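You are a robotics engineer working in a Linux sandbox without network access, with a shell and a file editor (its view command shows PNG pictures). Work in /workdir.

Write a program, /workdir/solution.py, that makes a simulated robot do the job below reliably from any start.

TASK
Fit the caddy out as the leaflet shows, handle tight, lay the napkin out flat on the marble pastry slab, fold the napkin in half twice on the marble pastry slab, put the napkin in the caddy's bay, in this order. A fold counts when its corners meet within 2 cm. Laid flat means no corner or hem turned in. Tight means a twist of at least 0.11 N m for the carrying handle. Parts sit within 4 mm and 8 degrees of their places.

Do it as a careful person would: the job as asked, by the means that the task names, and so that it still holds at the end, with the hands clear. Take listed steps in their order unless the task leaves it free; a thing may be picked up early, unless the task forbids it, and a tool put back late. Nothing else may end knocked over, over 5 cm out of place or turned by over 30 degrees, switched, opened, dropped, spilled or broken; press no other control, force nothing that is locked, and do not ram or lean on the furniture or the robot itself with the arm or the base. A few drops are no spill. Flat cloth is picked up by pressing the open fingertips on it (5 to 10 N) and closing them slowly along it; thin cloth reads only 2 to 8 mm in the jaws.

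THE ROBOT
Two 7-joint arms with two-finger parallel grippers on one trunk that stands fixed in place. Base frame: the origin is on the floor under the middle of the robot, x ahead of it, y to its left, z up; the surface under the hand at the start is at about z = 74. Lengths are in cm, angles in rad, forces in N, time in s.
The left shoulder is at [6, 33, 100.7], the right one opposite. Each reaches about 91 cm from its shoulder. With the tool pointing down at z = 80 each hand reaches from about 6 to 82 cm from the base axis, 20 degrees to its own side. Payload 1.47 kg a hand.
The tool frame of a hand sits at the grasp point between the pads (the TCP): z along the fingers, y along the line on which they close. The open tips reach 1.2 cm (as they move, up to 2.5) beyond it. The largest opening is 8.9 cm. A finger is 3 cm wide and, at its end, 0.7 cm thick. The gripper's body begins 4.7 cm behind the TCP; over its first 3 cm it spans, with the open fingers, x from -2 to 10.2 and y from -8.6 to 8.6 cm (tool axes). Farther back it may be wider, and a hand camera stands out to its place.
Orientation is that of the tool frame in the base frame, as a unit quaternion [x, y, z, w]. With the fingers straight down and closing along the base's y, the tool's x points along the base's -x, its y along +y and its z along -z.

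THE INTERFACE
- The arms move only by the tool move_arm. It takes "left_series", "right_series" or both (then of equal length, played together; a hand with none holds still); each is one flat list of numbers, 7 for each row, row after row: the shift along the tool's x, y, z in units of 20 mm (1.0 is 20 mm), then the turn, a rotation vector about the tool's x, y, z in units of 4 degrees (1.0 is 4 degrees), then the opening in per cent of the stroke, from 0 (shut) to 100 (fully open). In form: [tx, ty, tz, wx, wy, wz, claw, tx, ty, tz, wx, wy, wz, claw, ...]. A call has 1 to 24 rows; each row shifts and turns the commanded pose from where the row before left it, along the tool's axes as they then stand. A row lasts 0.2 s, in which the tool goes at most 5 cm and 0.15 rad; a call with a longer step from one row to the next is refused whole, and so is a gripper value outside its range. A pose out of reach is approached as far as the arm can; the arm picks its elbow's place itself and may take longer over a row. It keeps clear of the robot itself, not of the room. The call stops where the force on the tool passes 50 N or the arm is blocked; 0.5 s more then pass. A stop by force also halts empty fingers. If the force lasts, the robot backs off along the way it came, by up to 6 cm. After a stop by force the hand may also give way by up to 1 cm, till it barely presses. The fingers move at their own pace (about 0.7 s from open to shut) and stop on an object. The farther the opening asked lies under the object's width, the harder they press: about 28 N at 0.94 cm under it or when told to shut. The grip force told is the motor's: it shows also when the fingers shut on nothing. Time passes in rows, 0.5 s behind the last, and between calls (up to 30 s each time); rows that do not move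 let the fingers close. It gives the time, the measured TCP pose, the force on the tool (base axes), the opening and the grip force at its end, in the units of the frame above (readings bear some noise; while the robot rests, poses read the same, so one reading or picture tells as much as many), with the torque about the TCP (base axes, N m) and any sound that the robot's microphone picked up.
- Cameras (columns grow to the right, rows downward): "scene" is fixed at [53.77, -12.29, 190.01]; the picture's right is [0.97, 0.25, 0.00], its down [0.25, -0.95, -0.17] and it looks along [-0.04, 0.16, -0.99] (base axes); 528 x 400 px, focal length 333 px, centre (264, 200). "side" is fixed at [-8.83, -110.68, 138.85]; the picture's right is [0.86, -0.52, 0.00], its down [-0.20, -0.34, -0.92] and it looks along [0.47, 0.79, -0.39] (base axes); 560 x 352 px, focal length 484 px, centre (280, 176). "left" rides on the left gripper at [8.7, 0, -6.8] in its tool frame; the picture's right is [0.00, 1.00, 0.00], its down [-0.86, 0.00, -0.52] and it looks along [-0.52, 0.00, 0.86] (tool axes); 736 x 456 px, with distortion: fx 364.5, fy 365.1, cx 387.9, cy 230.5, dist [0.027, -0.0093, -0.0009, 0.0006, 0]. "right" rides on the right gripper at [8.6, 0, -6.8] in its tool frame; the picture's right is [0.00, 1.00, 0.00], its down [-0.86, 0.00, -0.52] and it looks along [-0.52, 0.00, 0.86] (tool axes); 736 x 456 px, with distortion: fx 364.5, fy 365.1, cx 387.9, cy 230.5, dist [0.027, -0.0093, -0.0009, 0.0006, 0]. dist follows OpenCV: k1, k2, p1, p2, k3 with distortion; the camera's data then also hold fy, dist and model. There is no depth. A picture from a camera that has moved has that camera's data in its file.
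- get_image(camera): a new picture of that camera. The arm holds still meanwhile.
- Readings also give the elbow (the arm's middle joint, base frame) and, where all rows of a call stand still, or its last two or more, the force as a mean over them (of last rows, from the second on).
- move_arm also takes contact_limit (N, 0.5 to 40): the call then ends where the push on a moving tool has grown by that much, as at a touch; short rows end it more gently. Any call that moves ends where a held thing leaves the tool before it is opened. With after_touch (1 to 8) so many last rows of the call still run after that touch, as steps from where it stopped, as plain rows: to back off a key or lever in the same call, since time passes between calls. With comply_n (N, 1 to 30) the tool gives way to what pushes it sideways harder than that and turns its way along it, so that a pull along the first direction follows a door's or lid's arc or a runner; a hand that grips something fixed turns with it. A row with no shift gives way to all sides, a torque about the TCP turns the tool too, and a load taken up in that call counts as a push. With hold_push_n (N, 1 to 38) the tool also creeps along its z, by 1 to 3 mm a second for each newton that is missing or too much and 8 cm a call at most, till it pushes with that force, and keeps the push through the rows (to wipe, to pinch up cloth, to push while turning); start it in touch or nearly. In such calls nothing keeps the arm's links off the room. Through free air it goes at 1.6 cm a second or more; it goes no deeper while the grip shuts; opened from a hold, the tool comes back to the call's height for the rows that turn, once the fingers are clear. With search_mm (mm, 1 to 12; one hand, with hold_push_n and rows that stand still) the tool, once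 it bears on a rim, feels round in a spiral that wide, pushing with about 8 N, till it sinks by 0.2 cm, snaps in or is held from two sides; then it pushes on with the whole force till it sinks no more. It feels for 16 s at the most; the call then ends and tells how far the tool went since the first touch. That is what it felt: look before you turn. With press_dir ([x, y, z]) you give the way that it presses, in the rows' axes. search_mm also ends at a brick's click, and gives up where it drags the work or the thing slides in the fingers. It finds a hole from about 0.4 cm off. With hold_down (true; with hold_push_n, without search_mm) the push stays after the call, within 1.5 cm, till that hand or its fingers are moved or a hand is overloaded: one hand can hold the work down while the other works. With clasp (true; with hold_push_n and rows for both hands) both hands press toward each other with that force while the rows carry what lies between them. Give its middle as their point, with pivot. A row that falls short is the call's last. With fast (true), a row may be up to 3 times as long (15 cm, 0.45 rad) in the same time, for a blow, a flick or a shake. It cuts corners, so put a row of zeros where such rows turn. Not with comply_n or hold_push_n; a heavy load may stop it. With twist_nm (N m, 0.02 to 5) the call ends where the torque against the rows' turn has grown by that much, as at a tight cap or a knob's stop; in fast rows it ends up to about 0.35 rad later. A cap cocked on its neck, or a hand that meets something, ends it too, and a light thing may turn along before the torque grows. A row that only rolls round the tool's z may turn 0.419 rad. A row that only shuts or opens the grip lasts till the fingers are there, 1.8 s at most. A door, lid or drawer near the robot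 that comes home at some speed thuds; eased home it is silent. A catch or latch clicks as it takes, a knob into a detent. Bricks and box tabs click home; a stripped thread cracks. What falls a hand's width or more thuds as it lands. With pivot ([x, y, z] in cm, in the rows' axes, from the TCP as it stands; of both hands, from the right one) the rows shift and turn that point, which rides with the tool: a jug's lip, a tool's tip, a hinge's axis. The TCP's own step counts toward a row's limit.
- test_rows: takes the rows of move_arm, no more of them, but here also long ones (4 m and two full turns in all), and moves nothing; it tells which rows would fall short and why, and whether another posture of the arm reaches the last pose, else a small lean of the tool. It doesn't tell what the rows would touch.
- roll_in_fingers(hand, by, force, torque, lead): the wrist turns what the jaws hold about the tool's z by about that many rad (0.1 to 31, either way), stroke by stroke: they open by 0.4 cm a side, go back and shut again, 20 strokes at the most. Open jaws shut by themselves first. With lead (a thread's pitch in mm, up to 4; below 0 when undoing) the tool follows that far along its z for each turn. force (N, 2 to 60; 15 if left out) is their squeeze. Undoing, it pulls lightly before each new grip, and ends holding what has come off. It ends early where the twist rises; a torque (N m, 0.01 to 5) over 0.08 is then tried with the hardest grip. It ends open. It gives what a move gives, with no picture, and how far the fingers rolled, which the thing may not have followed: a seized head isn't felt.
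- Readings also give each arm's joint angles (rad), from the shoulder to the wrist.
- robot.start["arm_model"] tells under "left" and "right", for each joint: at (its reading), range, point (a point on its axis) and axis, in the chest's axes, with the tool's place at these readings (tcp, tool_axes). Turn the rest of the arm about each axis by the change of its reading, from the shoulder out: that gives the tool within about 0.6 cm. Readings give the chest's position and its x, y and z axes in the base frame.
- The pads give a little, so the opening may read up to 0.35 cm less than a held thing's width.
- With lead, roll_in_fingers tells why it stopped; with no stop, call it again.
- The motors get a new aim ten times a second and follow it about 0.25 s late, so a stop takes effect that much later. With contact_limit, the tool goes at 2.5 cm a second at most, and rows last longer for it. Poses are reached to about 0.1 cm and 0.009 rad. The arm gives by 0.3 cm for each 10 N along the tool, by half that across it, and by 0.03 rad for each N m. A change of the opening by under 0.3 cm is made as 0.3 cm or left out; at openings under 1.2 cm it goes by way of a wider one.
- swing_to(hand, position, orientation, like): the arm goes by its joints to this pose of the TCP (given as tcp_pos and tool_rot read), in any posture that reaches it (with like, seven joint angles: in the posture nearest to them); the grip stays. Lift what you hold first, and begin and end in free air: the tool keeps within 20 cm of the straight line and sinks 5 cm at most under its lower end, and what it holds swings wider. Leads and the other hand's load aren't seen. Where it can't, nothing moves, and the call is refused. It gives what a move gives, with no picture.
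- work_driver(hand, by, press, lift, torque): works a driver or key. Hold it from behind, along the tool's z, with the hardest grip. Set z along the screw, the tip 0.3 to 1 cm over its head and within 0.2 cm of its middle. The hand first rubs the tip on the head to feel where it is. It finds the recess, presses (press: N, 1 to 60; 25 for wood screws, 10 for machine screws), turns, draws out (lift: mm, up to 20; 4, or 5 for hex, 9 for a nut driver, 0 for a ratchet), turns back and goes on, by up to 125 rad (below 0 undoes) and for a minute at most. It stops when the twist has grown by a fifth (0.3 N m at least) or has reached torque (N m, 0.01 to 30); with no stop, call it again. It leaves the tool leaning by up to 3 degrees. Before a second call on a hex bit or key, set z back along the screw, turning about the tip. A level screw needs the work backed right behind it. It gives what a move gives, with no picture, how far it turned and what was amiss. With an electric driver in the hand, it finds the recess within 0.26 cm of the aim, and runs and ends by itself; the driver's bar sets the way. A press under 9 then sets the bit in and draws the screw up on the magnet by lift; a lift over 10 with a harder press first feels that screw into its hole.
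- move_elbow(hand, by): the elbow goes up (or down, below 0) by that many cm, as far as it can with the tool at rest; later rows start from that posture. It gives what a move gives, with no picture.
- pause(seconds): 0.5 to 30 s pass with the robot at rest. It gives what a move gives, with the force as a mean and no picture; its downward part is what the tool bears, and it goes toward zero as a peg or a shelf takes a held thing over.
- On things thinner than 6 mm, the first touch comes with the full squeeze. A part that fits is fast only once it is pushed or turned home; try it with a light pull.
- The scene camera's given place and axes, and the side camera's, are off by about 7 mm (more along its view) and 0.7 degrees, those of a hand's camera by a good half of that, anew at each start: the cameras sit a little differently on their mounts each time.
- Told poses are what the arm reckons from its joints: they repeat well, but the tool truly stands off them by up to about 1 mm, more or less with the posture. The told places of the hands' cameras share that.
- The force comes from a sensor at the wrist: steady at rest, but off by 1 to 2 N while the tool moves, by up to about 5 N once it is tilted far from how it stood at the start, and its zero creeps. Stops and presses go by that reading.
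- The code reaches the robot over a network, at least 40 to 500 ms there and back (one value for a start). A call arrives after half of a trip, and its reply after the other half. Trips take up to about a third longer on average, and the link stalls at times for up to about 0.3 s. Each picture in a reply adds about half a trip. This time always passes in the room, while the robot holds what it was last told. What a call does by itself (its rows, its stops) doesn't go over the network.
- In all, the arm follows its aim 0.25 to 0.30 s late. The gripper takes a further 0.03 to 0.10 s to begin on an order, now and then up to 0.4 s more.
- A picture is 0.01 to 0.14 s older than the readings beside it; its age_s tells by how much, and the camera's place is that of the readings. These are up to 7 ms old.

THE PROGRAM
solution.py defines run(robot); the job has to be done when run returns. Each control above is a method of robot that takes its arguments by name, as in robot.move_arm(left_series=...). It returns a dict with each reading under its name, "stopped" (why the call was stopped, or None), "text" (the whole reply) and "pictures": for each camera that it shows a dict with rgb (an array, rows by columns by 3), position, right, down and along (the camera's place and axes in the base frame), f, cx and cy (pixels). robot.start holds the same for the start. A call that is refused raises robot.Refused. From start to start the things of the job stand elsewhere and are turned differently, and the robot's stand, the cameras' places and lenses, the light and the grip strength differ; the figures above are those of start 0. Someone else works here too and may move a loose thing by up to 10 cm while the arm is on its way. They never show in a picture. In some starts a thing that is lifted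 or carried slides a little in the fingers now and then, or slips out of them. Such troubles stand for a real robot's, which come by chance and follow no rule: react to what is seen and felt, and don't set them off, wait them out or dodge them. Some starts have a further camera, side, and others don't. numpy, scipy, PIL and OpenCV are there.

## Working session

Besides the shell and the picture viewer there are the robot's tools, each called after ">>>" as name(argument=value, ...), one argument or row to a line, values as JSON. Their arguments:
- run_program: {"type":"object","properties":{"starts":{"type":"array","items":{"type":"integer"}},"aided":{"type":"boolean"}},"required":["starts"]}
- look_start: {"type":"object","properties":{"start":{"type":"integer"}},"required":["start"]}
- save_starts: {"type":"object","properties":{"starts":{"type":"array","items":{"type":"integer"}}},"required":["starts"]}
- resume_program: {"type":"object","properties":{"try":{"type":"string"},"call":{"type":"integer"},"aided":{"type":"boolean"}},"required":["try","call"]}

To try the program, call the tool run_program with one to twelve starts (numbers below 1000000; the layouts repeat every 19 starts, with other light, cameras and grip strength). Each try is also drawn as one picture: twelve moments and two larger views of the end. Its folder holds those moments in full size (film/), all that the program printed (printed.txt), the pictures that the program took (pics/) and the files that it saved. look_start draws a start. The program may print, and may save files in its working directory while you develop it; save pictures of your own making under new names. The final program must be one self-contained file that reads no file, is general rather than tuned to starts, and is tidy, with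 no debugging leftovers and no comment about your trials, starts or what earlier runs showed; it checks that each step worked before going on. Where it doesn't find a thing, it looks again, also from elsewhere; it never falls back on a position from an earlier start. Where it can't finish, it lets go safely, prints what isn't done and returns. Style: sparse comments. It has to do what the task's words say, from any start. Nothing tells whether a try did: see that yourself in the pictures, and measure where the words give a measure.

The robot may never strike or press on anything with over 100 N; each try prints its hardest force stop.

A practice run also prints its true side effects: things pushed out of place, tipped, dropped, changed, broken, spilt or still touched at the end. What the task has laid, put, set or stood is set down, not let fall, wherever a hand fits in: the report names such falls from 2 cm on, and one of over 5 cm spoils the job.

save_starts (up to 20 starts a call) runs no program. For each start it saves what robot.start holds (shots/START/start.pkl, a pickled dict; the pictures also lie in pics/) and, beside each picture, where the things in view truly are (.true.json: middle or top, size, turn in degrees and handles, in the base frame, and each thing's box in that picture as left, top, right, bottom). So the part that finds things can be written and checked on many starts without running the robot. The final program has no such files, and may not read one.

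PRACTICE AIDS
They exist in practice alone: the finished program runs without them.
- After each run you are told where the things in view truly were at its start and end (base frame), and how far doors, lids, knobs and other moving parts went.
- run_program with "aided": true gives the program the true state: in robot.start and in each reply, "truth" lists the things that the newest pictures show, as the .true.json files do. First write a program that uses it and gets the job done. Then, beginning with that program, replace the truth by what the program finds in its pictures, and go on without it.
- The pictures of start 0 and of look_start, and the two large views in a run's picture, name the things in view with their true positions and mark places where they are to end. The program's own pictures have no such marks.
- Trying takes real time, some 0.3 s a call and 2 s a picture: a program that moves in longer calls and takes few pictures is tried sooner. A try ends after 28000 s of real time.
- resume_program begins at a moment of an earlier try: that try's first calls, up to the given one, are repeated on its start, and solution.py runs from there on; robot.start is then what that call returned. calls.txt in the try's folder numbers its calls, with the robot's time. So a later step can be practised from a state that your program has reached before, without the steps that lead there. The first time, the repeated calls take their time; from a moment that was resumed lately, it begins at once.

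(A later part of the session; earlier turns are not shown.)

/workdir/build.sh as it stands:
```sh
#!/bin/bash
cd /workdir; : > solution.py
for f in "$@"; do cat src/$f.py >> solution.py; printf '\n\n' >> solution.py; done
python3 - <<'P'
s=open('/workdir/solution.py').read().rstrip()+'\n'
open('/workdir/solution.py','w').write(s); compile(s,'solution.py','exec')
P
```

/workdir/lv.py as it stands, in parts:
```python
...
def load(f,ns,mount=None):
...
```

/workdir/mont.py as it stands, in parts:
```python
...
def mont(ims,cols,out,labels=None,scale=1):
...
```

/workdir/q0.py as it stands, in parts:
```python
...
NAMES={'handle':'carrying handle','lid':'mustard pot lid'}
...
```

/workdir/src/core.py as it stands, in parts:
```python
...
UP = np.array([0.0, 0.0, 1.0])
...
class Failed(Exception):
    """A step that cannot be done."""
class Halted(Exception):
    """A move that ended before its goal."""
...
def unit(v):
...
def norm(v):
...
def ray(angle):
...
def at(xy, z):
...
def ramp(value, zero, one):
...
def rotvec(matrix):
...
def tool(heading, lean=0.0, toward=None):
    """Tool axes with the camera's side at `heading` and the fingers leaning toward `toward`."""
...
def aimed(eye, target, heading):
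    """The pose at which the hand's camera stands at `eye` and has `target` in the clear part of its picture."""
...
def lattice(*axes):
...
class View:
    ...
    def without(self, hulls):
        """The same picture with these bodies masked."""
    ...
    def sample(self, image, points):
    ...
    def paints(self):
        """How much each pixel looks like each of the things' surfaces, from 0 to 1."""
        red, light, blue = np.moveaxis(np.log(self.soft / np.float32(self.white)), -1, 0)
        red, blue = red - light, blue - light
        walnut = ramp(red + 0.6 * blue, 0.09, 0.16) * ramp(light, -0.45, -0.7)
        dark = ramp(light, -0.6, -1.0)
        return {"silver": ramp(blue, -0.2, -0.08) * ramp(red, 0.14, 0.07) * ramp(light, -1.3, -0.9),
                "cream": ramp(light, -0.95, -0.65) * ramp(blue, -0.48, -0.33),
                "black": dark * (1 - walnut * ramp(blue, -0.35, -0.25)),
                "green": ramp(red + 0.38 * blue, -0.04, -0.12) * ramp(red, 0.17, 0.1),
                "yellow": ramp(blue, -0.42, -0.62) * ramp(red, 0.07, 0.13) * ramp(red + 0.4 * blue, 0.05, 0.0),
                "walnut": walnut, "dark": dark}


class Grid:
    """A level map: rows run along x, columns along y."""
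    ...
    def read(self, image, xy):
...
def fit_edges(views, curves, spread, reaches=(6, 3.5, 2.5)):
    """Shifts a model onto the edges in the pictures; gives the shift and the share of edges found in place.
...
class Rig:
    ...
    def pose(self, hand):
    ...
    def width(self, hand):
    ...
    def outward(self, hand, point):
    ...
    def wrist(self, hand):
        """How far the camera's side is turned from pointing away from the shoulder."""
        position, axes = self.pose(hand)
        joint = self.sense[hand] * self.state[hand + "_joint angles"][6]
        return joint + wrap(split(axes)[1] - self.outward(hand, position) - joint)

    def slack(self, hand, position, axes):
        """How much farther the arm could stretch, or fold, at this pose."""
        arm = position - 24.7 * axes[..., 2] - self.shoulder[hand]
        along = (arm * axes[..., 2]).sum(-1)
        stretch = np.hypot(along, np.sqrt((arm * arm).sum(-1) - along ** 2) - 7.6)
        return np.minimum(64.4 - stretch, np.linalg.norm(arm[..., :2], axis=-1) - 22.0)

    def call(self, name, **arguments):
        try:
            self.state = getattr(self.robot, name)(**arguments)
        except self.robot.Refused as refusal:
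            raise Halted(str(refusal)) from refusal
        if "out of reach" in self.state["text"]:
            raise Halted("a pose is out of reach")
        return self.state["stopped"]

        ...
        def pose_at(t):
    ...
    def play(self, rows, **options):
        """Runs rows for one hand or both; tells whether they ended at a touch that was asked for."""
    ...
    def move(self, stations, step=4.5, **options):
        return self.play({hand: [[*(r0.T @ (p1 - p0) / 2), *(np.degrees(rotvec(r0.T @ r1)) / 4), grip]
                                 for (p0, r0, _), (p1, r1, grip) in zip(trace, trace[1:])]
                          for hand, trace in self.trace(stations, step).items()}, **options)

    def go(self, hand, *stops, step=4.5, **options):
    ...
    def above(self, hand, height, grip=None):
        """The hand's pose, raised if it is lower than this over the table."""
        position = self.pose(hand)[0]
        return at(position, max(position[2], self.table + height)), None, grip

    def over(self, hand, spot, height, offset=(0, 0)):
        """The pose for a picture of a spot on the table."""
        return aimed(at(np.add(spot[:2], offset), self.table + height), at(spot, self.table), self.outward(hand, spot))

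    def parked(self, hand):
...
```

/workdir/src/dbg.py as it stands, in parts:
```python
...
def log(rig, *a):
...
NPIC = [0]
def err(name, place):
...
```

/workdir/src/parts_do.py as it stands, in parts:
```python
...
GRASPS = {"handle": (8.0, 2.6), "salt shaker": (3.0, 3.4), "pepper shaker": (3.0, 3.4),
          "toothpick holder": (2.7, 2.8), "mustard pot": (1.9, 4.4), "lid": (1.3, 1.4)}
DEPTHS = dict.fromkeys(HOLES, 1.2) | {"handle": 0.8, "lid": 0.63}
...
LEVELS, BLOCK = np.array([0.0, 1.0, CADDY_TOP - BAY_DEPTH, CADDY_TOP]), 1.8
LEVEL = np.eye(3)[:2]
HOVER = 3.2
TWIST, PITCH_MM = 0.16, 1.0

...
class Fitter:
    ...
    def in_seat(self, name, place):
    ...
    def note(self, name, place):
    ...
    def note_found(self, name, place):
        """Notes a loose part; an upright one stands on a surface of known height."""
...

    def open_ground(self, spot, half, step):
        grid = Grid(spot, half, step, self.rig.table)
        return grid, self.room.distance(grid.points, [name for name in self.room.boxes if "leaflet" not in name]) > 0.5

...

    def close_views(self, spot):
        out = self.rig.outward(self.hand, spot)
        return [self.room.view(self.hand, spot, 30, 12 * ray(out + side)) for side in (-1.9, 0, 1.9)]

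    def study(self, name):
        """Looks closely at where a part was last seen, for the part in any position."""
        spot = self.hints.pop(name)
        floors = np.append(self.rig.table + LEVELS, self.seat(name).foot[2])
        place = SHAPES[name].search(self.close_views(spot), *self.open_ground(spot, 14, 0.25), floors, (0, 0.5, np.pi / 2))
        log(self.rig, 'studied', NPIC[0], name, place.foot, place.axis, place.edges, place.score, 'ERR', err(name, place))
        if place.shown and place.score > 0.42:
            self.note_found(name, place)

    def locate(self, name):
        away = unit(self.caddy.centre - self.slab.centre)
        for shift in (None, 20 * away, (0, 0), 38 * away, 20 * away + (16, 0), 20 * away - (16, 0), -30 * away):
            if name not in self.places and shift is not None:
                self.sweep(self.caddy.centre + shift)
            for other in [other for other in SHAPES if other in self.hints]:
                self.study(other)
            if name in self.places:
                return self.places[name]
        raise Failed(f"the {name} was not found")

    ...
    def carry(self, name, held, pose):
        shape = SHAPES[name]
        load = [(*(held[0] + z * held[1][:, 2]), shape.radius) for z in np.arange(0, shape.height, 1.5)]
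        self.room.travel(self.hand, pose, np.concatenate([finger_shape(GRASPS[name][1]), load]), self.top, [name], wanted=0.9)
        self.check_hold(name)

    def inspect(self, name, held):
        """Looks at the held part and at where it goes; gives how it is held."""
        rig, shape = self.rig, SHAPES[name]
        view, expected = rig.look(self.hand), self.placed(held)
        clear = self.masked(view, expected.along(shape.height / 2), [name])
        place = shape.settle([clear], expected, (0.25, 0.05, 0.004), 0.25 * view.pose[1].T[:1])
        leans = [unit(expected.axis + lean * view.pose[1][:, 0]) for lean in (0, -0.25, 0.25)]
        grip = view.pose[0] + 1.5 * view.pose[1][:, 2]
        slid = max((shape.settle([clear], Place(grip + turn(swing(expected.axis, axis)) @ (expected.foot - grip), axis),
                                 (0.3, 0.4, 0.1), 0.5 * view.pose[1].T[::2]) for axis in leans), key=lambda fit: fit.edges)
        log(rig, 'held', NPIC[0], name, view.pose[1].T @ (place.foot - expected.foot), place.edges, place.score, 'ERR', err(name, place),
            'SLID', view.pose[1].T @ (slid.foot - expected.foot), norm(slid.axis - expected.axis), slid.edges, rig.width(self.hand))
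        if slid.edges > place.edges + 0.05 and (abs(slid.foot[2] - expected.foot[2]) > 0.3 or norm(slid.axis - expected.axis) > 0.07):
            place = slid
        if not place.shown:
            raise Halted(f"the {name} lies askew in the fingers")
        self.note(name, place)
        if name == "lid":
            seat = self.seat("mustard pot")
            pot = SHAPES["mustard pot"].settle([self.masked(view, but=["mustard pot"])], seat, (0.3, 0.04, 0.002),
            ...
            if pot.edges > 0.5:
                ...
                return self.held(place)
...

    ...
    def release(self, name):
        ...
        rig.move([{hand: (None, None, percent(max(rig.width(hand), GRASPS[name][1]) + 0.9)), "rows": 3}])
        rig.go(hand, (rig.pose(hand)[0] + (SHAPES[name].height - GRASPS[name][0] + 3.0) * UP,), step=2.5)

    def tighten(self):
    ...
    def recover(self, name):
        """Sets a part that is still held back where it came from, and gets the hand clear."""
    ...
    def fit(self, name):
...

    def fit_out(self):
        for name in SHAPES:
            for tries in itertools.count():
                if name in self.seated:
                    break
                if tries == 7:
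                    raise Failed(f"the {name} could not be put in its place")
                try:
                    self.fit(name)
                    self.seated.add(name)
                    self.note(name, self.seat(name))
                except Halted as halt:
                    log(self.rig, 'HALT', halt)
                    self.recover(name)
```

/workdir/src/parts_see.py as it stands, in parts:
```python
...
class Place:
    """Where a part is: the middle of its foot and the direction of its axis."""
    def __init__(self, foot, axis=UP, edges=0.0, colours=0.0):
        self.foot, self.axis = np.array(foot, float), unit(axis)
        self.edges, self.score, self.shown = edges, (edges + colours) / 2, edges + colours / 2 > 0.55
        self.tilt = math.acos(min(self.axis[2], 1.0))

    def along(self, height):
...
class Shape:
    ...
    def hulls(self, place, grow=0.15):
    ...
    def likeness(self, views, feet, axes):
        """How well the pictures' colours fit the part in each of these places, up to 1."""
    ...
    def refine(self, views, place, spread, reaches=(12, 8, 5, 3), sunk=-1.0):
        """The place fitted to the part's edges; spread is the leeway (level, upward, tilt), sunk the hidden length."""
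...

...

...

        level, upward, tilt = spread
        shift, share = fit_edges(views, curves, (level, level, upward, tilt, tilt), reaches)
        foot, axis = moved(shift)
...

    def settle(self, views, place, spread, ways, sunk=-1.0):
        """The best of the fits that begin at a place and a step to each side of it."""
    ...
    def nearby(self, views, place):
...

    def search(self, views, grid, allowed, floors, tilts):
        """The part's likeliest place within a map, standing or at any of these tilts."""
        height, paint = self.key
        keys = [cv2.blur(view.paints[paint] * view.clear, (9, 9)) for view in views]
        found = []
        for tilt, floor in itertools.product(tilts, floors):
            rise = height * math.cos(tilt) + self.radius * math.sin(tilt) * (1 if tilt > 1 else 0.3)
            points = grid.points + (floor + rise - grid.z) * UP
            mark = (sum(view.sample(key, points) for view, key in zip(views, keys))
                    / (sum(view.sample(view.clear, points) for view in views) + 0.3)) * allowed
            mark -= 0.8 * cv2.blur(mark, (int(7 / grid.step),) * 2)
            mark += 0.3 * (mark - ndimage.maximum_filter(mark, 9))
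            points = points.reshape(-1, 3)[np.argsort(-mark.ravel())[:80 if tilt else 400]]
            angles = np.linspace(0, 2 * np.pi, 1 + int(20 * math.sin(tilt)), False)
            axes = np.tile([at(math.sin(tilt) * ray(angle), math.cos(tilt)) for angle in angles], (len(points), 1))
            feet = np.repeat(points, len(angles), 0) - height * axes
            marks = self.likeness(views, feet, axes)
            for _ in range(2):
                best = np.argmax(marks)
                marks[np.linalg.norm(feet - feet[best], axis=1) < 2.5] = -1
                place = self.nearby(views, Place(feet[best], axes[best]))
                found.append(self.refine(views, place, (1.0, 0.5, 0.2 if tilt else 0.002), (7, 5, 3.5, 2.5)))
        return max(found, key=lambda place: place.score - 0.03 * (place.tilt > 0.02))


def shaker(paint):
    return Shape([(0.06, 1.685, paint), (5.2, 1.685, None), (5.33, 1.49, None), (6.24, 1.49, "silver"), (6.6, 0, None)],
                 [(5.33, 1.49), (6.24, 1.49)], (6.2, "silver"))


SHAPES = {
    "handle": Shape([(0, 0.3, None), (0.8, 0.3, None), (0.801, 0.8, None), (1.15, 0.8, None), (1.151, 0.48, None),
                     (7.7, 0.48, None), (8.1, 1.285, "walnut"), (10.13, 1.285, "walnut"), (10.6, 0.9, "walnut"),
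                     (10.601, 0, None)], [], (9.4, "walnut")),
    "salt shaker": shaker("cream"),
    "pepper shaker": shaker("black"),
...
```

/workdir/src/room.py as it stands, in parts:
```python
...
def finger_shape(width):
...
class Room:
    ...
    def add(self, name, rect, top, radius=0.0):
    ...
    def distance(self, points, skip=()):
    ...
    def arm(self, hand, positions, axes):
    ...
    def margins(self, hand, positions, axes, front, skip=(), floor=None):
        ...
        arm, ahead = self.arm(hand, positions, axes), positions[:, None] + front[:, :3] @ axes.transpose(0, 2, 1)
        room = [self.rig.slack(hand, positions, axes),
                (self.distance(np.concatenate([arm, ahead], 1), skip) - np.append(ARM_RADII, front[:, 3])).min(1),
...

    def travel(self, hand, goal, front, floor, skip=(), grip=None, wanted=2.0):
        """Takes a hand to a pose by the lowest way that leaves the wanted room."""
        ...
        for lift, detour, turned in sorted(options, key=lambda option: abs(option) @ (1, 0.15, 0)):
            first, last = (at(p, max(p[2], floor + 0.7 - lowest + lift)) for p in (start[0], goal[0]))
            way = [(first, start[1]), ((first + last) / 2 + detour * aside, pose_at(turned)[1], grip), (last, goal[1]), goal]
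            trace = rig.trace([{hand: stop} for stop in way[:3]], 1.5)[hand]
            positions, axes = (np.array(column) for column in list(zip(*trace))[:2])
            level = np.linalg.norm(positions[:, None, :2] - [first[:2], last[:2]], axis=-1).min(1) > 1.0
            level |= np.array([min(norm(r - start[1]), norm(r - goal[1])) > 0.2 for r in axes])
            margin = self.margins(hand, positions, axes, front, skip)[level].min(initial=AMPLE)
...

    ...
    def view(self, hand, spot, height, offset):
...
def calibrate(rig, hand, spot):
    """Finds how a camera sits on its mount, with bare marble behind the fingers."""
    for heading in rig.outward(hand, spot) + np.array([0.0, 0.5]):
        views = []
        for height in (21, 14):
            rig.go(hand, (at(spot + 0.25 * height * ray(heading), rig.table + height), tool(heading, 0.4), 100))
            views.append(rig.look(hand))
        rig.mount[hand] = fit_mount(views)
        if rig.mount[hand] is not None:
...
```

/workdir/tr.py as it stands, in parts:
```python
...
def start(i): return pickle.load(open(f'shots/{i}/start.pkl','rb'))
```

```bash
cd /workdir && python3 - <<'E'
import re
def sub(f,a,b,n=1):
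    s=open(f).read(); assert s.count(a)>=1,(f,a); open(f,'w').write(s.replace(a,b,n))
C='src/core.py'
sub(C,'''        dark = ramp(light, -0.6, -1.0)
''','')
sub(C,'"black": dark * (1 - walnut * ramp(blue, -0.35, -0.25)),','"black": ramp(light, -0.85, -1.25) * (1 - walnut * ramp(blue, -0.35, -0.25)),')
sub(C,'"walnut": walnut, "dark": dark}','"walnut": walnut, "dark": ramp(light, -0.6, -1.0)}')
sub(C,'''        return np.minimum(64.4 - stretch, np.linalg.norm(arm[..., :2], axis=-1) - 22.0)
''','''        return np.min([64.4 - stretch, np.linalg.norm(arm[..., :2], axis=-1) - 20.0, position[..., 0] - 21.0], axis=0)

    def in_reach(self, hand, position, axes):
        """The nearest pose toward or away from the shoulder that the arm reaches."""
        shifts = np.arange(-40, 40, 0.5)
        positions = position + np.outer(shifts, at(ray(self.outward(hand, position)), 0))
        return positions[np.argmax(np.minimum(self.slack(hand, positions, axes), 0.6) - 0.01 * abs(shifts))], axes
''')
sub(C,'''        if "out of reach" in self.state["text"]:
            raise Halted("a pose is out of reach")
''','')
sub(C,'''        return self.play({hand: [[*(r0.T @ (p1 - p0) / 2), *(np.degrees(rotvec(r0.T @ r1)) / 4), grip]
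                                 for (p0, r0, _), (p1, r1, grip) in zip(trace, trace[1:])]
                          for hand, trace in self.trace(stations, step).items()}, **options)
''','''        traces = self.trace(stations, step)
        touched = self.play({hand: [[*(r0.T @ (p1 - p0) / 2), *(np.degrees(rotvec(r0.T @ r1)) / 4), grip]
                                    for (p0, r0, _), (p1, r1, grip) in zip(trace, trace[1:])]
                             for hand, trace in traces.items()}, **options)
        if not options and any(norm(self.pose(hand)[0] - trace[-1][0]) > 1.5 for hand, trace in traces.items()):
            raise Halted("a pose is out of reach")
        return touched
''')
sub(C,'''        position = self.pose(hand)[0]
        return at(position, max(position[2], self.table + height)), None, grip
''','''        position, axes = self.pose(hand)
        return *self.in_reach(hand, at(position, max(position[2], self.table + height)), axes), grip
''')
sub(C,'''        return aimed(at(np.add(spot[:2], offset), self.table + height), at(spot, self.table), self.outward(hand, spot))
''','''        eye = at(np.add(spot[:2], offset), self.table + height)
        return self.in_reach(hand, *aimed(eye, at(spot, self.table), self.outward(hand, spot)))
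''')
R='src/room.py'
sub(R,'room = [self.rig.slack(hand, positions, axes),','room = [4 * self.rig.slack(hand, positions, axes),')
sub(R,'''            first, last = (at(p, max(p[2], floor + 0.7 - lowest + lift)) for p in (start[0], goal[0]))
            way = [(first, start[1]), ((first + last) / 2 + detour * aside, pose_at(turned)[1], grip), (last, goal[1]), goal]
            trace = rig.trace([{hand: stop} for stop in way[:3]], 1.5)[hand]
            positions, axes = (np.array(column) for column in list(zip(*trace))[:2])
            level = np.linalg.norm(positions[:, None, :2] - [first[:2], last[:2]], axis=-1).min(1) > 1.0
''','''            first, last = (rig.in_reach(hand, at(p, max(p[2], floor + 0.7 - lowest + lift)), axes) for p, axes in (start, goal))
            middle = rig.in_reach(hand, (first[0] + last[0]) / 2 + detour * aside, pose_at(turned)[1])
            way = [first, (*middle, grip), last, goal]
            trace = rig.trace([{hand: stop} for stop in way], 1.5)[hand]
            positions, axes = (np.array(column) for column in list(zip(*trace))[:2])
            level = np.linalg.norm(positions[:, None, :2] - [start[0][:2], goal[0][:2]], axis=-1).min(1) > 1.0
''')
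sub(R,'''    for heading in rig.outward(hand, spot) + np.array([0.0, 0.5]):
        views = []
        for height in (21, 14):
            rig.go(hand, (at(spot + 0.25 * height * ray(heading), rig.table + height), tool(heading, 0.4), 100))
''','''    for heading in rig.outward(hand, spot) + np.array([0.0, 0.5]):
        views = []
        for height in (21, 14):
            position = at(spot + 0.25 * height * ray(heading), rig.table + height)
            rig.go(hand, (*rig.in_reach(hand, position, tool(heading, 0.4)), 100))
''')
P='src/parts_see.py'
sub(P,'edges + colours / 2 > 0.55','edges > 0.4 and edges + colours / 2 > 0.55')
sub(P,'''        shift, share = fit_edges(views, curves, (level, level, upward, tilt, tilt), reaches)''','''        shift, share = fit_edges(views, curves, (level, level, upward, tilt * max(place.axis[2], 0.1), tilt), reaches)''')
s=open(P).read(); a=s.index('    def search('); b=s.index('def shaker(')
s=s[:a]+'''    def search(self, views, grid, allowed, floors, tilts):
        """The part's likeliest place within a map, standing or at any of these tilts."""
        height, paint = self.key
        keys = [cv2.blur(view.paints[paint] * view.clear, (9, 9)) for view in views]
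        around, found = at(lattice(*[(-0.5, 0, 0.5)] * 2), 0), []
        for tilt, floor in itertools.product(tilts, floors):
            rise = height * math.cos(tilt) + self.radius * math.sin(tilt) * (1 if tilt > 1 else 0.3)
            points = grid.points + (floor + rise - grid.z) * UP
            seen = sum(view.sample(view.clear, points) for view in views)
            mark = sum(view.sample(key, points) for view, key in zip(views, keys)) / np.maximum(seen, 2)
            mark = (mark - 0.8 * cv2.blur(mark, (int(7 / grid.step),) * 2)) * allowed * (seen > 1.5)
            mark[mark < ndimage.maximum_filter(mark, int(2.5 / grid.step))] = -1
            points = (points.reshape(-1, 1, 3)[np.argsort(-mark.ravel())[:12 if tilt else 40]] + around).reshape(-1, 3)
            angles = np.linspace(0, 2 * np.pi, 1 + int(20 * math.sin(tilt)), False)
            axes = np.tile([at(math.sin(tilt) * ray(angle), math.cos(tilt)) for angle in angles], (len(points), 1))
            feet = np.repeat(points, len(angles), 0) - height * axes
            marks = self.likeness(views, feet, axes)
            for _ in range(2):
                best = np.argmax(marks)
                marks[np.linalg.norm(feet - feet[best], axis=1) < 2.5] = -1
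                place = self.nearby(views, Place(feet[best], axes[best]))
                found.append(self.refine(views, place, (1.0, 0.5, 0.2 if tilt else 0.002), (7, 5, 3.5, 2.5)))
        return max(found, key=lambda place: place.score - 0.03 * (place.tilt > 0.02))


'''+s[b:]
s=s.replace('(5.33, 1.49, None), (6.24, 1.49, "silver")','(5.33, 1.49, "silver"), (6.24, 1.49, "silver")')
open(P,'w').write(s)
E
cat > s3.py <<'E'
from q0 import *
import time
ALL=[('009',s) for s in (25,26,37,41,84,106,126,146,169,205,306)]
def masked(v,places): return v.without([h for n,p in places.items() for h in SHAPES[n].hulls(p)])
for run,s in ALL:
    d=f'runs/{run}_start{s}'; k=int(re.search(r'found (\d+) handle',open(d+'/log.txt').read())[1])
    vs=[load(f'{d}/view_{j:03d}_left.pkl',ns) for j in (k-2,k-1,k)]; T={}
    for v in vs: T.update(v.truth)
    g=Grid(np.array(T['table caddy']['centre'][:2])+(0,20),36,0.5,74); ok=g.xy[...,0]>20; places={}; out=[]; t=time.time()
    for n,sh in SHAPES.items():
        p=sh.search([masked(v,places) for v in vs],g,ok,74+np.array([0,1,1.7]),(0,)); tag=''
        if p.edges>0.6 and p.score>0.62: places[n]=p
        else: p=sh.search([masked(v,places) for v in vs],g,ok,74+np.array([0,1,1.7]),(0,0.5,np.pi/2)); tag='*'
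        out.append('%s%s %.2f/%.2f e%.1f'%(n[:3],tag,p.edges,p.score,norm(p.along(sh.height/2)-T[NAMES.get(n,n)]['centre'])))
    print(s,' | '.join(out),'t%.1f'%(time.time()-t))
vs=[load(f'runs/009_start25/view_{k:03d}_left.pkl',ns) for k in (13,14,15)]
g=Grid((27,52),14,0.25,74); p=SHAPES['pepper shaker'].search(vs,g,g.xy[...,0]>20,74+np.array([0,1,1.6,2.8]),(0,0.5,np.pi/2)); print(p.along(3.3),p.axis,p.edges,p.score)
E
python3 s3.py
```

```text
25 han 0.96/0.82 e0.2 | sal 0.87/0.91 e0.1 | pep* 0.69/0.59 e0.3 | too 0.66/0.72 e0.2 | mus 0.61/0.68 e0.2 | lid 0.81/0.86 e0.2 t2.5
26 han 0.99/0.81 e0.1 | sal 0.77/0.83 e0.1 | pep 0.76/0.82 e0.2 | too 0.68/0.71 e0.2 | mus* 0.72/0.63 e0.2 | lid 0.81/0.79 e0.2 t2.4
37 han* 0.50/0.66 e37.0 | sal 0.77/0.84 e0.2 | pep 0.77/0.81 e0.2 | too 0.78/0.73 e0.3 | mus* 0.69/0.77 e0.3 | lid 0.84/0.85 e0.3 t3.1
41 han 0.91/0.85 e0.1 | sal 0.71/0.69 e0.2 | pep 0.78/0.70 e0.2 | too 0.74/0.71 e0.3 | mus 0.67/0.66 e0.3 | lid 0.78/0.84 e0.3 t1.6
84 han 0.97/0.83 e0.2 | sal 0.78/0.80 e0.2 | pep 0.73/0.77 e0.2 | too 0.74/0.73 e0.2 | mus 0.63/0.65 e0.2 | lid 0.84/0.80 e0.3 t1.6
106 han 0.98/0.85 e0.1 | sal 0.72/0.82 e0.1 | pep 0.81/0.82 e0.2 | too 0.74/0.76 e0.3 | mus 0.66/0.74 e0.1 | lid 0.82/0.86 e0.2 t1.6
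126 han 1.00/0.84 e0.2 | sal 0.79/0.85 e0.2 | pep 0.82/0.83 e0.3 | too 0.76/0.74 e0.2 | mus 0.69/0.75 e0.2 | lid 0.83/0.80 e0.2 t1.6
146 han 0.98/0.81 e0.4 | sal 0.74/0.82 e0.4 | pep 0.77/0.82 e0.4 | too 0.73/0.68 e0.3 | mus 0.68/0.70 e0.3 | lid 0.83/0.86 e0.3 t1.7
169 han 0.96/0.78 e0.2 | sal 0.84/0.84 e0.3 | pep 0.73/0.79 e0.3 | too* 0.74/0.62 e0.2 | mus 0.61/0.65 e0.3 | lid 0.85/0.79 e0.2 t2.4
205 han 0.98/0.80 e0.1 | sal 0.80/0.81 e0.1 | pep 0.81/0.83 e0.1 | too 0.68/0.69 e0.1 | mus 0.66/0.67 e0.0 | lid 0.72/0.76 e0.2 t1.8
306 han 0.96/0.81 e0.1 | sal 0.84/0.86 e0.1 | pep 0.84/0.85 e0.1 | too 0.71/0.74 e0.1 | mus 0.68/0.68 e0.1 | lid 0.79/0.84 e0.1 t1.7
[26.68418005 52.2639164  75.63426352] [-0.07928795  0.99685077 -0.00140099] 0.6320898341690219 0.5499190207079929
```

```bash
cd /workdir && grep -n "handle" runs/009_start37/log.txt | head -5 | cut -c1-200; cat > s1.py <<'E'
from q0 import *
vs=[load(f'runs/009_start37/view_{k:03d}_left.pkl',ns) for k in (10,11,12)]
T={}
for v in vs: T.update(v.truth)
print(T['carrying handle'],T['table caddy'])
mont([v.rgb[...,::-1] for v in vs]+[(v.paints['walnut']*255).astype(np.uint8) for v in vs],3,'/tmp/a.png',scale=0.7)
E
python3 s1.py
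```

```text
3:[50/72] found 12 handle [59.07, 42.57, 75.89] 0.95 0.79 ERR [[0.07, -0.13, 0.09], 0]
12:[67/97] close 16 handle [-0.06, 0.02, 0.02] [-0.0, 0.0, 1.0] 0.93 0.83 ERR [[0.01, -0.12, 0.01], 0]
15:[74/108] held 17 handle [-0.05, -0.04, 0.02] 0.72 0.54 ERR [[-0.06, -0.07, -0.01], 1] SLID [-0.08, -0.11, 0.09] 0.02 0.77 2.56
22:[152/216] seated 18 handle [0.02, 0.01, 0.07] 0.0 0.93 0.78 ERR [[0.1, 0.13, 0.07], 0] GOAL [[0.06, 0.14, -0.01], 0]
{'name': 'carrying handle', 'centre': [59.0, 42.7, 81.1], 'size': [2.6, 2.6, 10.6], 'yaw': -90.0, 'tilt': 0, 'foot_top_z': [75.8, 86.4]} {'name': 'table caddy', 'centre': [48.5, 18.0, 75.9], 'size': [26.0, 28.4, 1.8], 'yaw': -90.0, 'tilt': 0, 'foot_top_z': [75.0, 76.8]}
```

View /tmp/a.png

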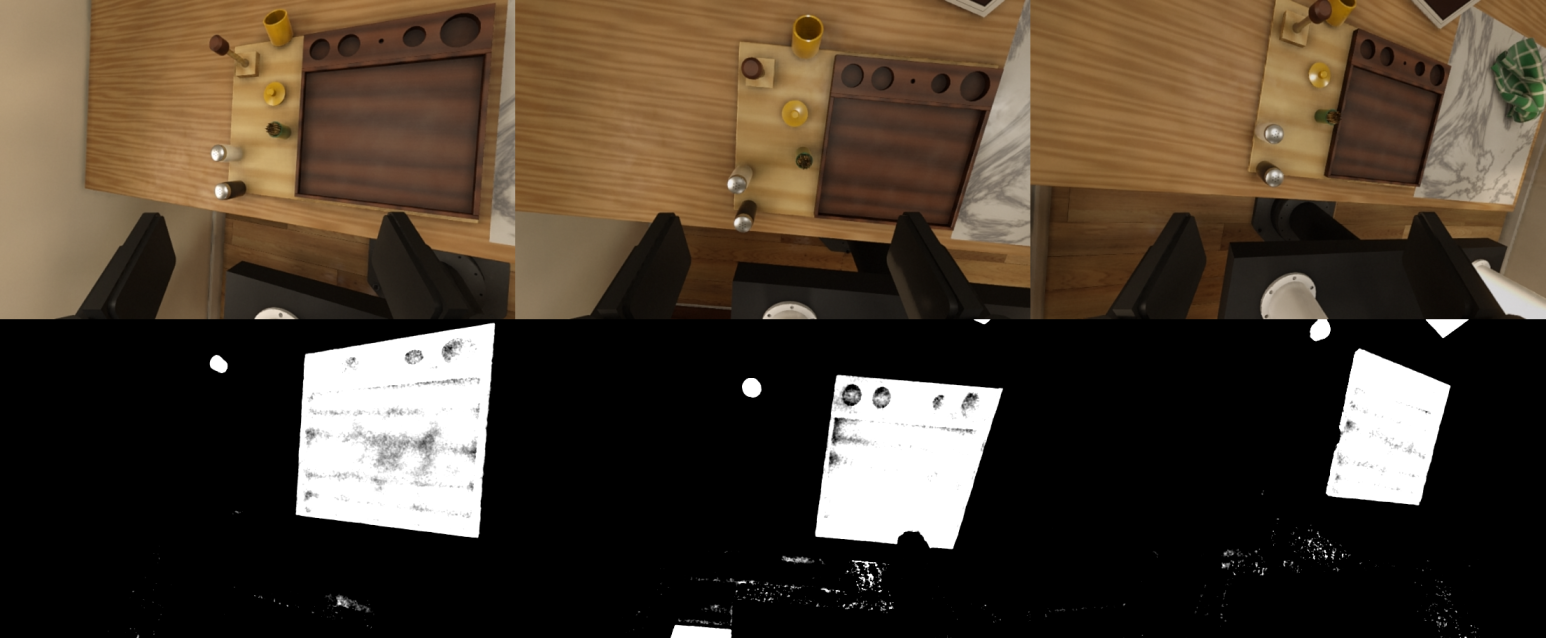

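```bash
cd /workdir && python3 - <<'E'
def sub(f,a,b,n=1):
    s=open(f).read(); assert s.count(a)>=1,(f,a); open(f,'w').write(s.replace(a,b,n))
P='src/parts_see.py'
sub(P,'''            points = (points.reshape(-1, 1, 3)[np.argsort(-mark.ravel())[:12 if tilt else 40]] + around).reshape(-1, 3)
''','''            peaks = np.argsort(-mark.ravel())[:12 if tilt else 40]
            points = (points.reshape(-1, 1, 3)[peaks] + around).reshape(-1, 3)
''')
sub(P,'''            marks = self.likeness(views, feet, axes)
            for _ in range(2):''','''            marks = self.likeness(views, feet, axes) + 0.4 * np.repeat(mark.ravel()[peaks], len(feet) // len(peaks))
            for _ in range(2 if tilt else 3):''')
E
python3 s3.py
```

```text
25 han 0.96/0.82 e0.2 | sal 0.87/0.91 e0.1 | pep* 0.69/0.59 e0.3 | too 0.66/0.72 e0.2 | mus 0.61/0.68 e0.2 | lid 0.85/0.87 e0.3 t3.2
26 han 0.99/0.81 e0.1 | sal 0.77/0.83 e0.1 | pep 0.76/0.82 e0.2 | too 0.68/0.71 e0.2 | mus* 0.72/0.63 e0.2 | lid 0.81/0.79 e0.2 t3.2
37 han 0.95/0.80 e0.2 | sal 0.77/0.84 e0.2 | pep 0.77/0.81 e0.2 | too 0.78/0.73 e0.3 | mus* 0.73/0.81 e0.3 | lid 0.84/0.85 e0.3 t3.0
41 han 0.91/0.85 e0.1 | sal 0.71/0.69 e0.2 | pep 0.78/0.70 e0.2 | too 0.74/0.71 e0.3 | mus 0.67/0.66 e0.3 | lid 0.78/0.84 e0.3 t2.0
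84 han 0.97/0.83 e0.2 | sal 0.78/0.80 e0.2 | pep 0.73/0.77 e0.2 | too 0.74/0.73 e0.2 | mus 0.63/0.65 e0.2 | lid 0.84/0.80 e0.3 t2.1
106 han 0.98/0.85 e0.1 | sal 0.72/0.82 e0.1 | pep 0.81/0.82 e0.2 | too 0.74/0.76 e0.3 | mus 0.66/0.74 e0.1 | lid 0.82/0.86 e0.2 t2.2
126 han 1.00/0.84 e0.2 | sal 0.79/0.85 e0.2 | pep 0.82/0.83 e0.3 | too 0.76/0.74 e0.2 | mus 0.69/0.75 e0.2 | lid 0.83/0.80 e0.2 t2.2
146 han 0.98/0.81 e0.4 | sal 0.74/0.82 e0.4 | pep 0.77/0.82 e0.4 | too 0.73/0.68 e0.3 | mus 0.68/0.70 e0.3 | lid 0.83/0.86 e0.3 t2.3
169 han 0.96/0.78 e0.2 | sal 0.84/0.84 e0.3 | pep 0.73/0.79 e0.3 | too* 0.74/0.62 e0.2 | mus 0.61/0.65 e0.3 | lid 0.85/0.79 e0.2 t3.0
205 han 0.98/0.80 e0.1 | sal 0.80/0.81 e0.1 | pep 0.81/0.83 e0.1 | too 0.68/0.69 e0.1 | mus 0.66/0.67 e0.0 | lid 0.72/0.76 e0.2 t2.2
306 han 0.96/0.81 e0.1 | sal 0.84/0.86 e0.1 | pep 0.84/0.85 e0.1 | too 0.71/0.74 e0.1 | mus 0.68/0.68 e0.1 | lid 0.79/0.84 e0.1 t2.2
[25.7300469  37.95761826 78.32762671] [1.66980694e-04 2.43273985e-04 9.99999956e-01] 0.8743359291827381 0.525185832534997
```

```bash
cd /workdir && python3 - <<'E'
def sub(f,a,b,n=1):
    s=open(f).read(); assert s.count(a)>=1,(f,a); open(f,'w').write(s.replace(a,b,n))
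def between(f,a,b,new):
    s=open(f).read(); i=s.index(a); j=s.index(b,i) if b else len(s); open(f,'w').write(s[:i]+new+s[j:])
P='src/parts_see.py'
sub(P,'''        self.edges, self.score, self.shown = edges, (edges + colours) / 2, edges > 0.4 and edges + colours / 2 > 0.55
''','''        self.edges, self.score = edges, (edges + colours) / 2 - max(0.35 - colours, 0)
        self.shown = edges > 0.4 and edges + colours / 2 > 0.55
''')
D='src/parts_do.py'
between(D,'    def open_ground(','    def close_views(','''    def search(self, name, views, spot, half, floors, tilts):
        grid = Grid(spot, half, 0.25 if half < 20 else 0.5, self.rig.table)
        free = self.room.distance(grid.points, [box for box in self.room.boxes if "leaflet" not in box]) > 0.5
        return SHAPES[name].search([self.masked(view) for view in views], grid, free & (grid.xy[..., 0] > 18),
                                   self.rig.table + np.array(floors), tilts)

    def sweep(self, spot):
        """Looks at a wide area from three sides; notes the parts that clearly stand there, and hints of the others."""
        views = [self.room.view(self.hand, spot + (ahead, 0), 46, offset)
                 for ahead, offset in ((4, (-8, -22)), (7, (5, 0)), (0, (-2, 20)))]
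        for tilts in ((0,), TILTS):
            for name in [name for name in SHAPES if name not in self.places]:
                place = self.search(name, views, spot, 36, (0, 1, 1.7), tilts)
                log(self.rig, 'found', NPIC[0], name, place.foot, place.axis, place.edges, place.score, 'ERR', err(name, place))
                if len(tilts) == 1 and place.edges > 0.6 and place.score > 0.61:
                    self.note_found(name, place)
                elif len(tilts) > 1 and place.score > 0.3:
                    self.hints[name] = place.along(SHAPES[name].height / 2)

''')
between(D,'    def close_views(','    def locate(','''    def study(self, name):
        """Looks closely at where a part was last seen, for the part in any position."""
        spot, seat = self.hints.pop(name), self.seat(name)
        out = self.rig.outward(self.hand, spot)
        views = [self.room.view(self.hand, spot, 30, 12 * ray(out + side)) for side in (-1.9, 0, 1.9)]
        place = SHAPES[name].settle([self.masked(view, seat.along(SHAPES[name].height / 2)) for view in views], seat,
                                    (0.25, 0.25, 0.02), 0.25 * LEVEL, DEPTHS[name] + 0.02)
        if not (place.edges > 0.55 and place.score > 0.5 and self.in_seat(name, place)):
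            place = self.search(name, views, spot, 14, [*LEVELS, seat.foot[2] - self.rig.table], TILTS)
        log(self.rig, 'studied', NPIC[0], name, place.foot, place.axis, place.edges, place.score, 'ERR', err(name, place))
        if place.edges > 0.5 and place.score > 0.45:
            self.note_found(name, place)

''')
sub(D,'HOVER = 3.2\n','TILTS = (0, 0.5, np.pi / 2)\nHOVER = 3.2\n')
sub(D,'''            if name not in self.places and shift is not None:
                self.sweep(self.caddy.centre + shift)
''','''            if name not in self.places and shift is not None:
                self.hints.clear()
                self.sweep(self.caddy.centre + shift)
''')
sub(D,'''        self.room.travel(self.hand, pose, np.concatenate([finger_shape(GRASPS[name][1]), load]), self.top, [name], wanted=0.9)
''','''        front = np.concatenate([finger_shape(GRASPS[name][1]), load])
        self.room.travel(self.hand, pose, front, self.top + 1.0, [name], wanted=1.2)
''')
between(D,'        leans = [unit(expected.axis','        if not place.shown:\n            raise Halted(f"the {name} lies askew','''        log(rig, 'held', NPIC[0], name, view.pose[1].T @ (place.foot - expected.foot), place.edges, place.score, 'ERR', err(name, place), rig.width(self.hand))
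        if not place.shown or norm(place.foot - expected.foot) > 0.35:
            slid = [shape.refine([clear], Place(expected.along(-drop), expected.axis), (0.08, 0.3, 0.004), (8, 5, 3))
                    for drop in np.arange(0, 2.5, 0.4)]
            place = max([place, *slid], key=lambda fit: fit.edges)
            log(rig, ' SLID', view.pose[1].T @ (place.foot - expected.foot), place.edges, place.score, 'ERR', err(name, place))
''')
between(D,'    def fit_out(',None,'''    def fit_out(self):
        for name in SHAPES:
            for again in range(7):
                try:
                    if again:
                        self.recover(name)
                    self.fit(name)
                    break
                except Halted as halt:
                    log(self.rig, 'HALT', halt)
            else:
                raise Failed(f"the {name} could not be put in its place")
            self.seated.add(name)
            self.note(name, self.seat(name))
''')
E
sed -n '/def recover/,/def fit_out/p' src/parts_do.py
```

```text
    def recover(self, name):
        """Sets a part that is still held back where it came from, and gets the hand clear."""
        rig, hand = self.rig, self.hand
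        if self.load and self.holds(name):
            held, (position, axes), place = self.load
            self.carry(name, held, (position + 2.0 * UP, axes))
            rig.go(hand, (position - 0.5 * UP,), step=0.2, contact_limit=3)
            self.note(name, place)
        elif self.load:
            self.note(name, self.placed(self.load[0]))
        self.release(name)
        self.forget(name)
        self.find_caddy()

    def fit(self, name):
        rig, hand = self.rig, self.hand
        entered = self.in_seat(name, self.locate(name))
        if entered and (self.tight or name != "handle"):
            return
        place = self.take(name)
        if not entered:
            self.load = self.held(place), rig.pose(hand), place
            self.put(name, self.load[0])
        if name == "handle":
            self.tighten()
        self.release(name)
        self.confirm(name)
        if name == "handle" and not self.tight:
            raise Halted("the handle is not tight")

    def fit_out(self):
```

```bash
cd /workdir && python3 - <<'E'
def sub(f,a,b,n=1):
    s=open(f).read(); assert s.count(a)>=1,(f,a); open(f,'w').write(s.replace(a,b,n))
D='src/parts_do.py'
sub(D,'''        rig.go(hand, (rig.pose(hand)[0] + (SHAPES[name].height - GRASPS[name][0] + 3.0) * UP,), step=2.5)
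''','''        height = rig.pose(hand)[0][2] - rig.table + SHAPES[name].height - GRASPS[name][0] + 3.0
        rig.go(hand, rig.above(hand, min(height, 20)), step=2.5)
''')
E
./build.sh core survey room parts_see parts_do dbg exp5; cat c5.py; ls runs | grep 007; cat runs/007_start2/log.txt | cut -c1-220 | head -40
```

```text
from lv import *
ns=lib('core','cloth_see','survey'); globals().update(ns)
np.set_printoptions(precision=2,suppress=True,linewidth=220)
S5=[0,1,3,4,5,6,7,9,12,14,17,18]
def views5(s):
    fs=sorted(glob.glob(f'runs/005_start{s}/view_*')); M=pickle.load(open('m005.pkl','rb'))
    return [load(f,ns,M.get((s,f.split('_')[-1][:-4]))) for f in fs]
if __name__=='__main__':
    M={}
    for s in S5:
        vs=[load(f,ns) for f in sorted(glob.glob(f'runs/005_start{s}/view_*'))]
        for h in HANDS: M[s,h]=fit_mount([v for v in vs if v.hand==h]); print(s,h,M[s,h]*[1,1,1,57,57,57],np.array(fit_mount.info))
    pickle.dump(M,open('m005.pkl','wb'))
007_start0
007_start10
007_start11
007_start13
007_start15
007_start16
007_start17
007_start2
007_start3
007_start5
007_start8
007_start9
[40/71] survey [44.5, -19.5] 74.07 ({'left': 1015, 'right': 1114}, np.float64(0.09386011781009529)) [0.29, 1.25, 6.67, 0.02, -0.05, -0.02, 0.0, -1.62, -11.58, -0.0] [1.35, 0.67, -0.42, -0.02, -0.04, -0.05, 0.06, -6.39, -
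[55/100] LOOK 10 open 0.26 checks 0 hems []
[55/102]  lay 1 [68.03, -18.15] 83 [0.0, 0.0] ['right'] [0] [-4.16, 18.08] 75 1.97
[72/195] pinch right [0.22, 0.07, 0.18] 0.72 [0.04, 0.21, 7.03]
[79/257] hang [0.24] [0.3060535167030756]
[84/310] laid [0.24] [0.7058862605617137]
[87/335] release B
[91/345] LOOK 11 open 0.35 checks 9 hems []
[91/347]  lay 1 [29.7, -32.25] -101 [0.0, 0.0] ['right'] [0] [0.36, -19.21] 300 1.9
[105/401] pinch right [0.06, 0.08, 0.09] 0.19 [-0.64, -0.13, 7.01]
[111/450] hang [0.19] [0.14414457352913262]
[116/497] laid [0.19] [0.9442165793526003]
[119/508] release B
[124/517] LOOK 12 open 0.34 checks 5 hems []
[124/519]  lay 1 [44.82, -38.17] -56 [0.0, 0.0] ['right'] [0] [0.36, -19.21] 300 1.65
[137/563] pinch right [0.04, -0.02, -0.04] 0.19 [-1.83, 0.28, 7.53]
[143/602] hang [0.19] [0.3032147214060244]
[148/639] laid [0.19] [0.7267519380203383]
[151/648] release B
[156/657] LOOK 13 open 0.33 checks 10 hems []
[156/658]  lay 1 [44.05, -38.71] -82 [0.0, 0.0] ['right'] [0] [0.36, -19.21] 300 1.63
[170/692] pinch right [-0.07, 0.0, -0.04] 0.19 [-1.83, 0.69, 7.29]
[176/733] hang [0.19] [0.04690423962667452]
[181/769] laid [0.19] [0.6652759046363329]
[184/775] release B
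[188/783] LOOK 14 open 0.29 checks 8 hems []
[188/785]  lay 1 [43.26, -36.12] -58 [0.0, 0.0] ['right'] [0] [0.36, -19.21] 300 1.79
[202/825] pinch right [0.01, -0.02, -0.02] 0.29 [-1.21, 0.41, 7.29]
[208/855] hang [0.29] [0.17930480494728868]
[214/881] laid [0.29] [0.8650282902021698]
[216/889] release B
[221/896] LOOK 15 open 0.35 checks 16 hems [(12, [0.0, 0.0])]
```

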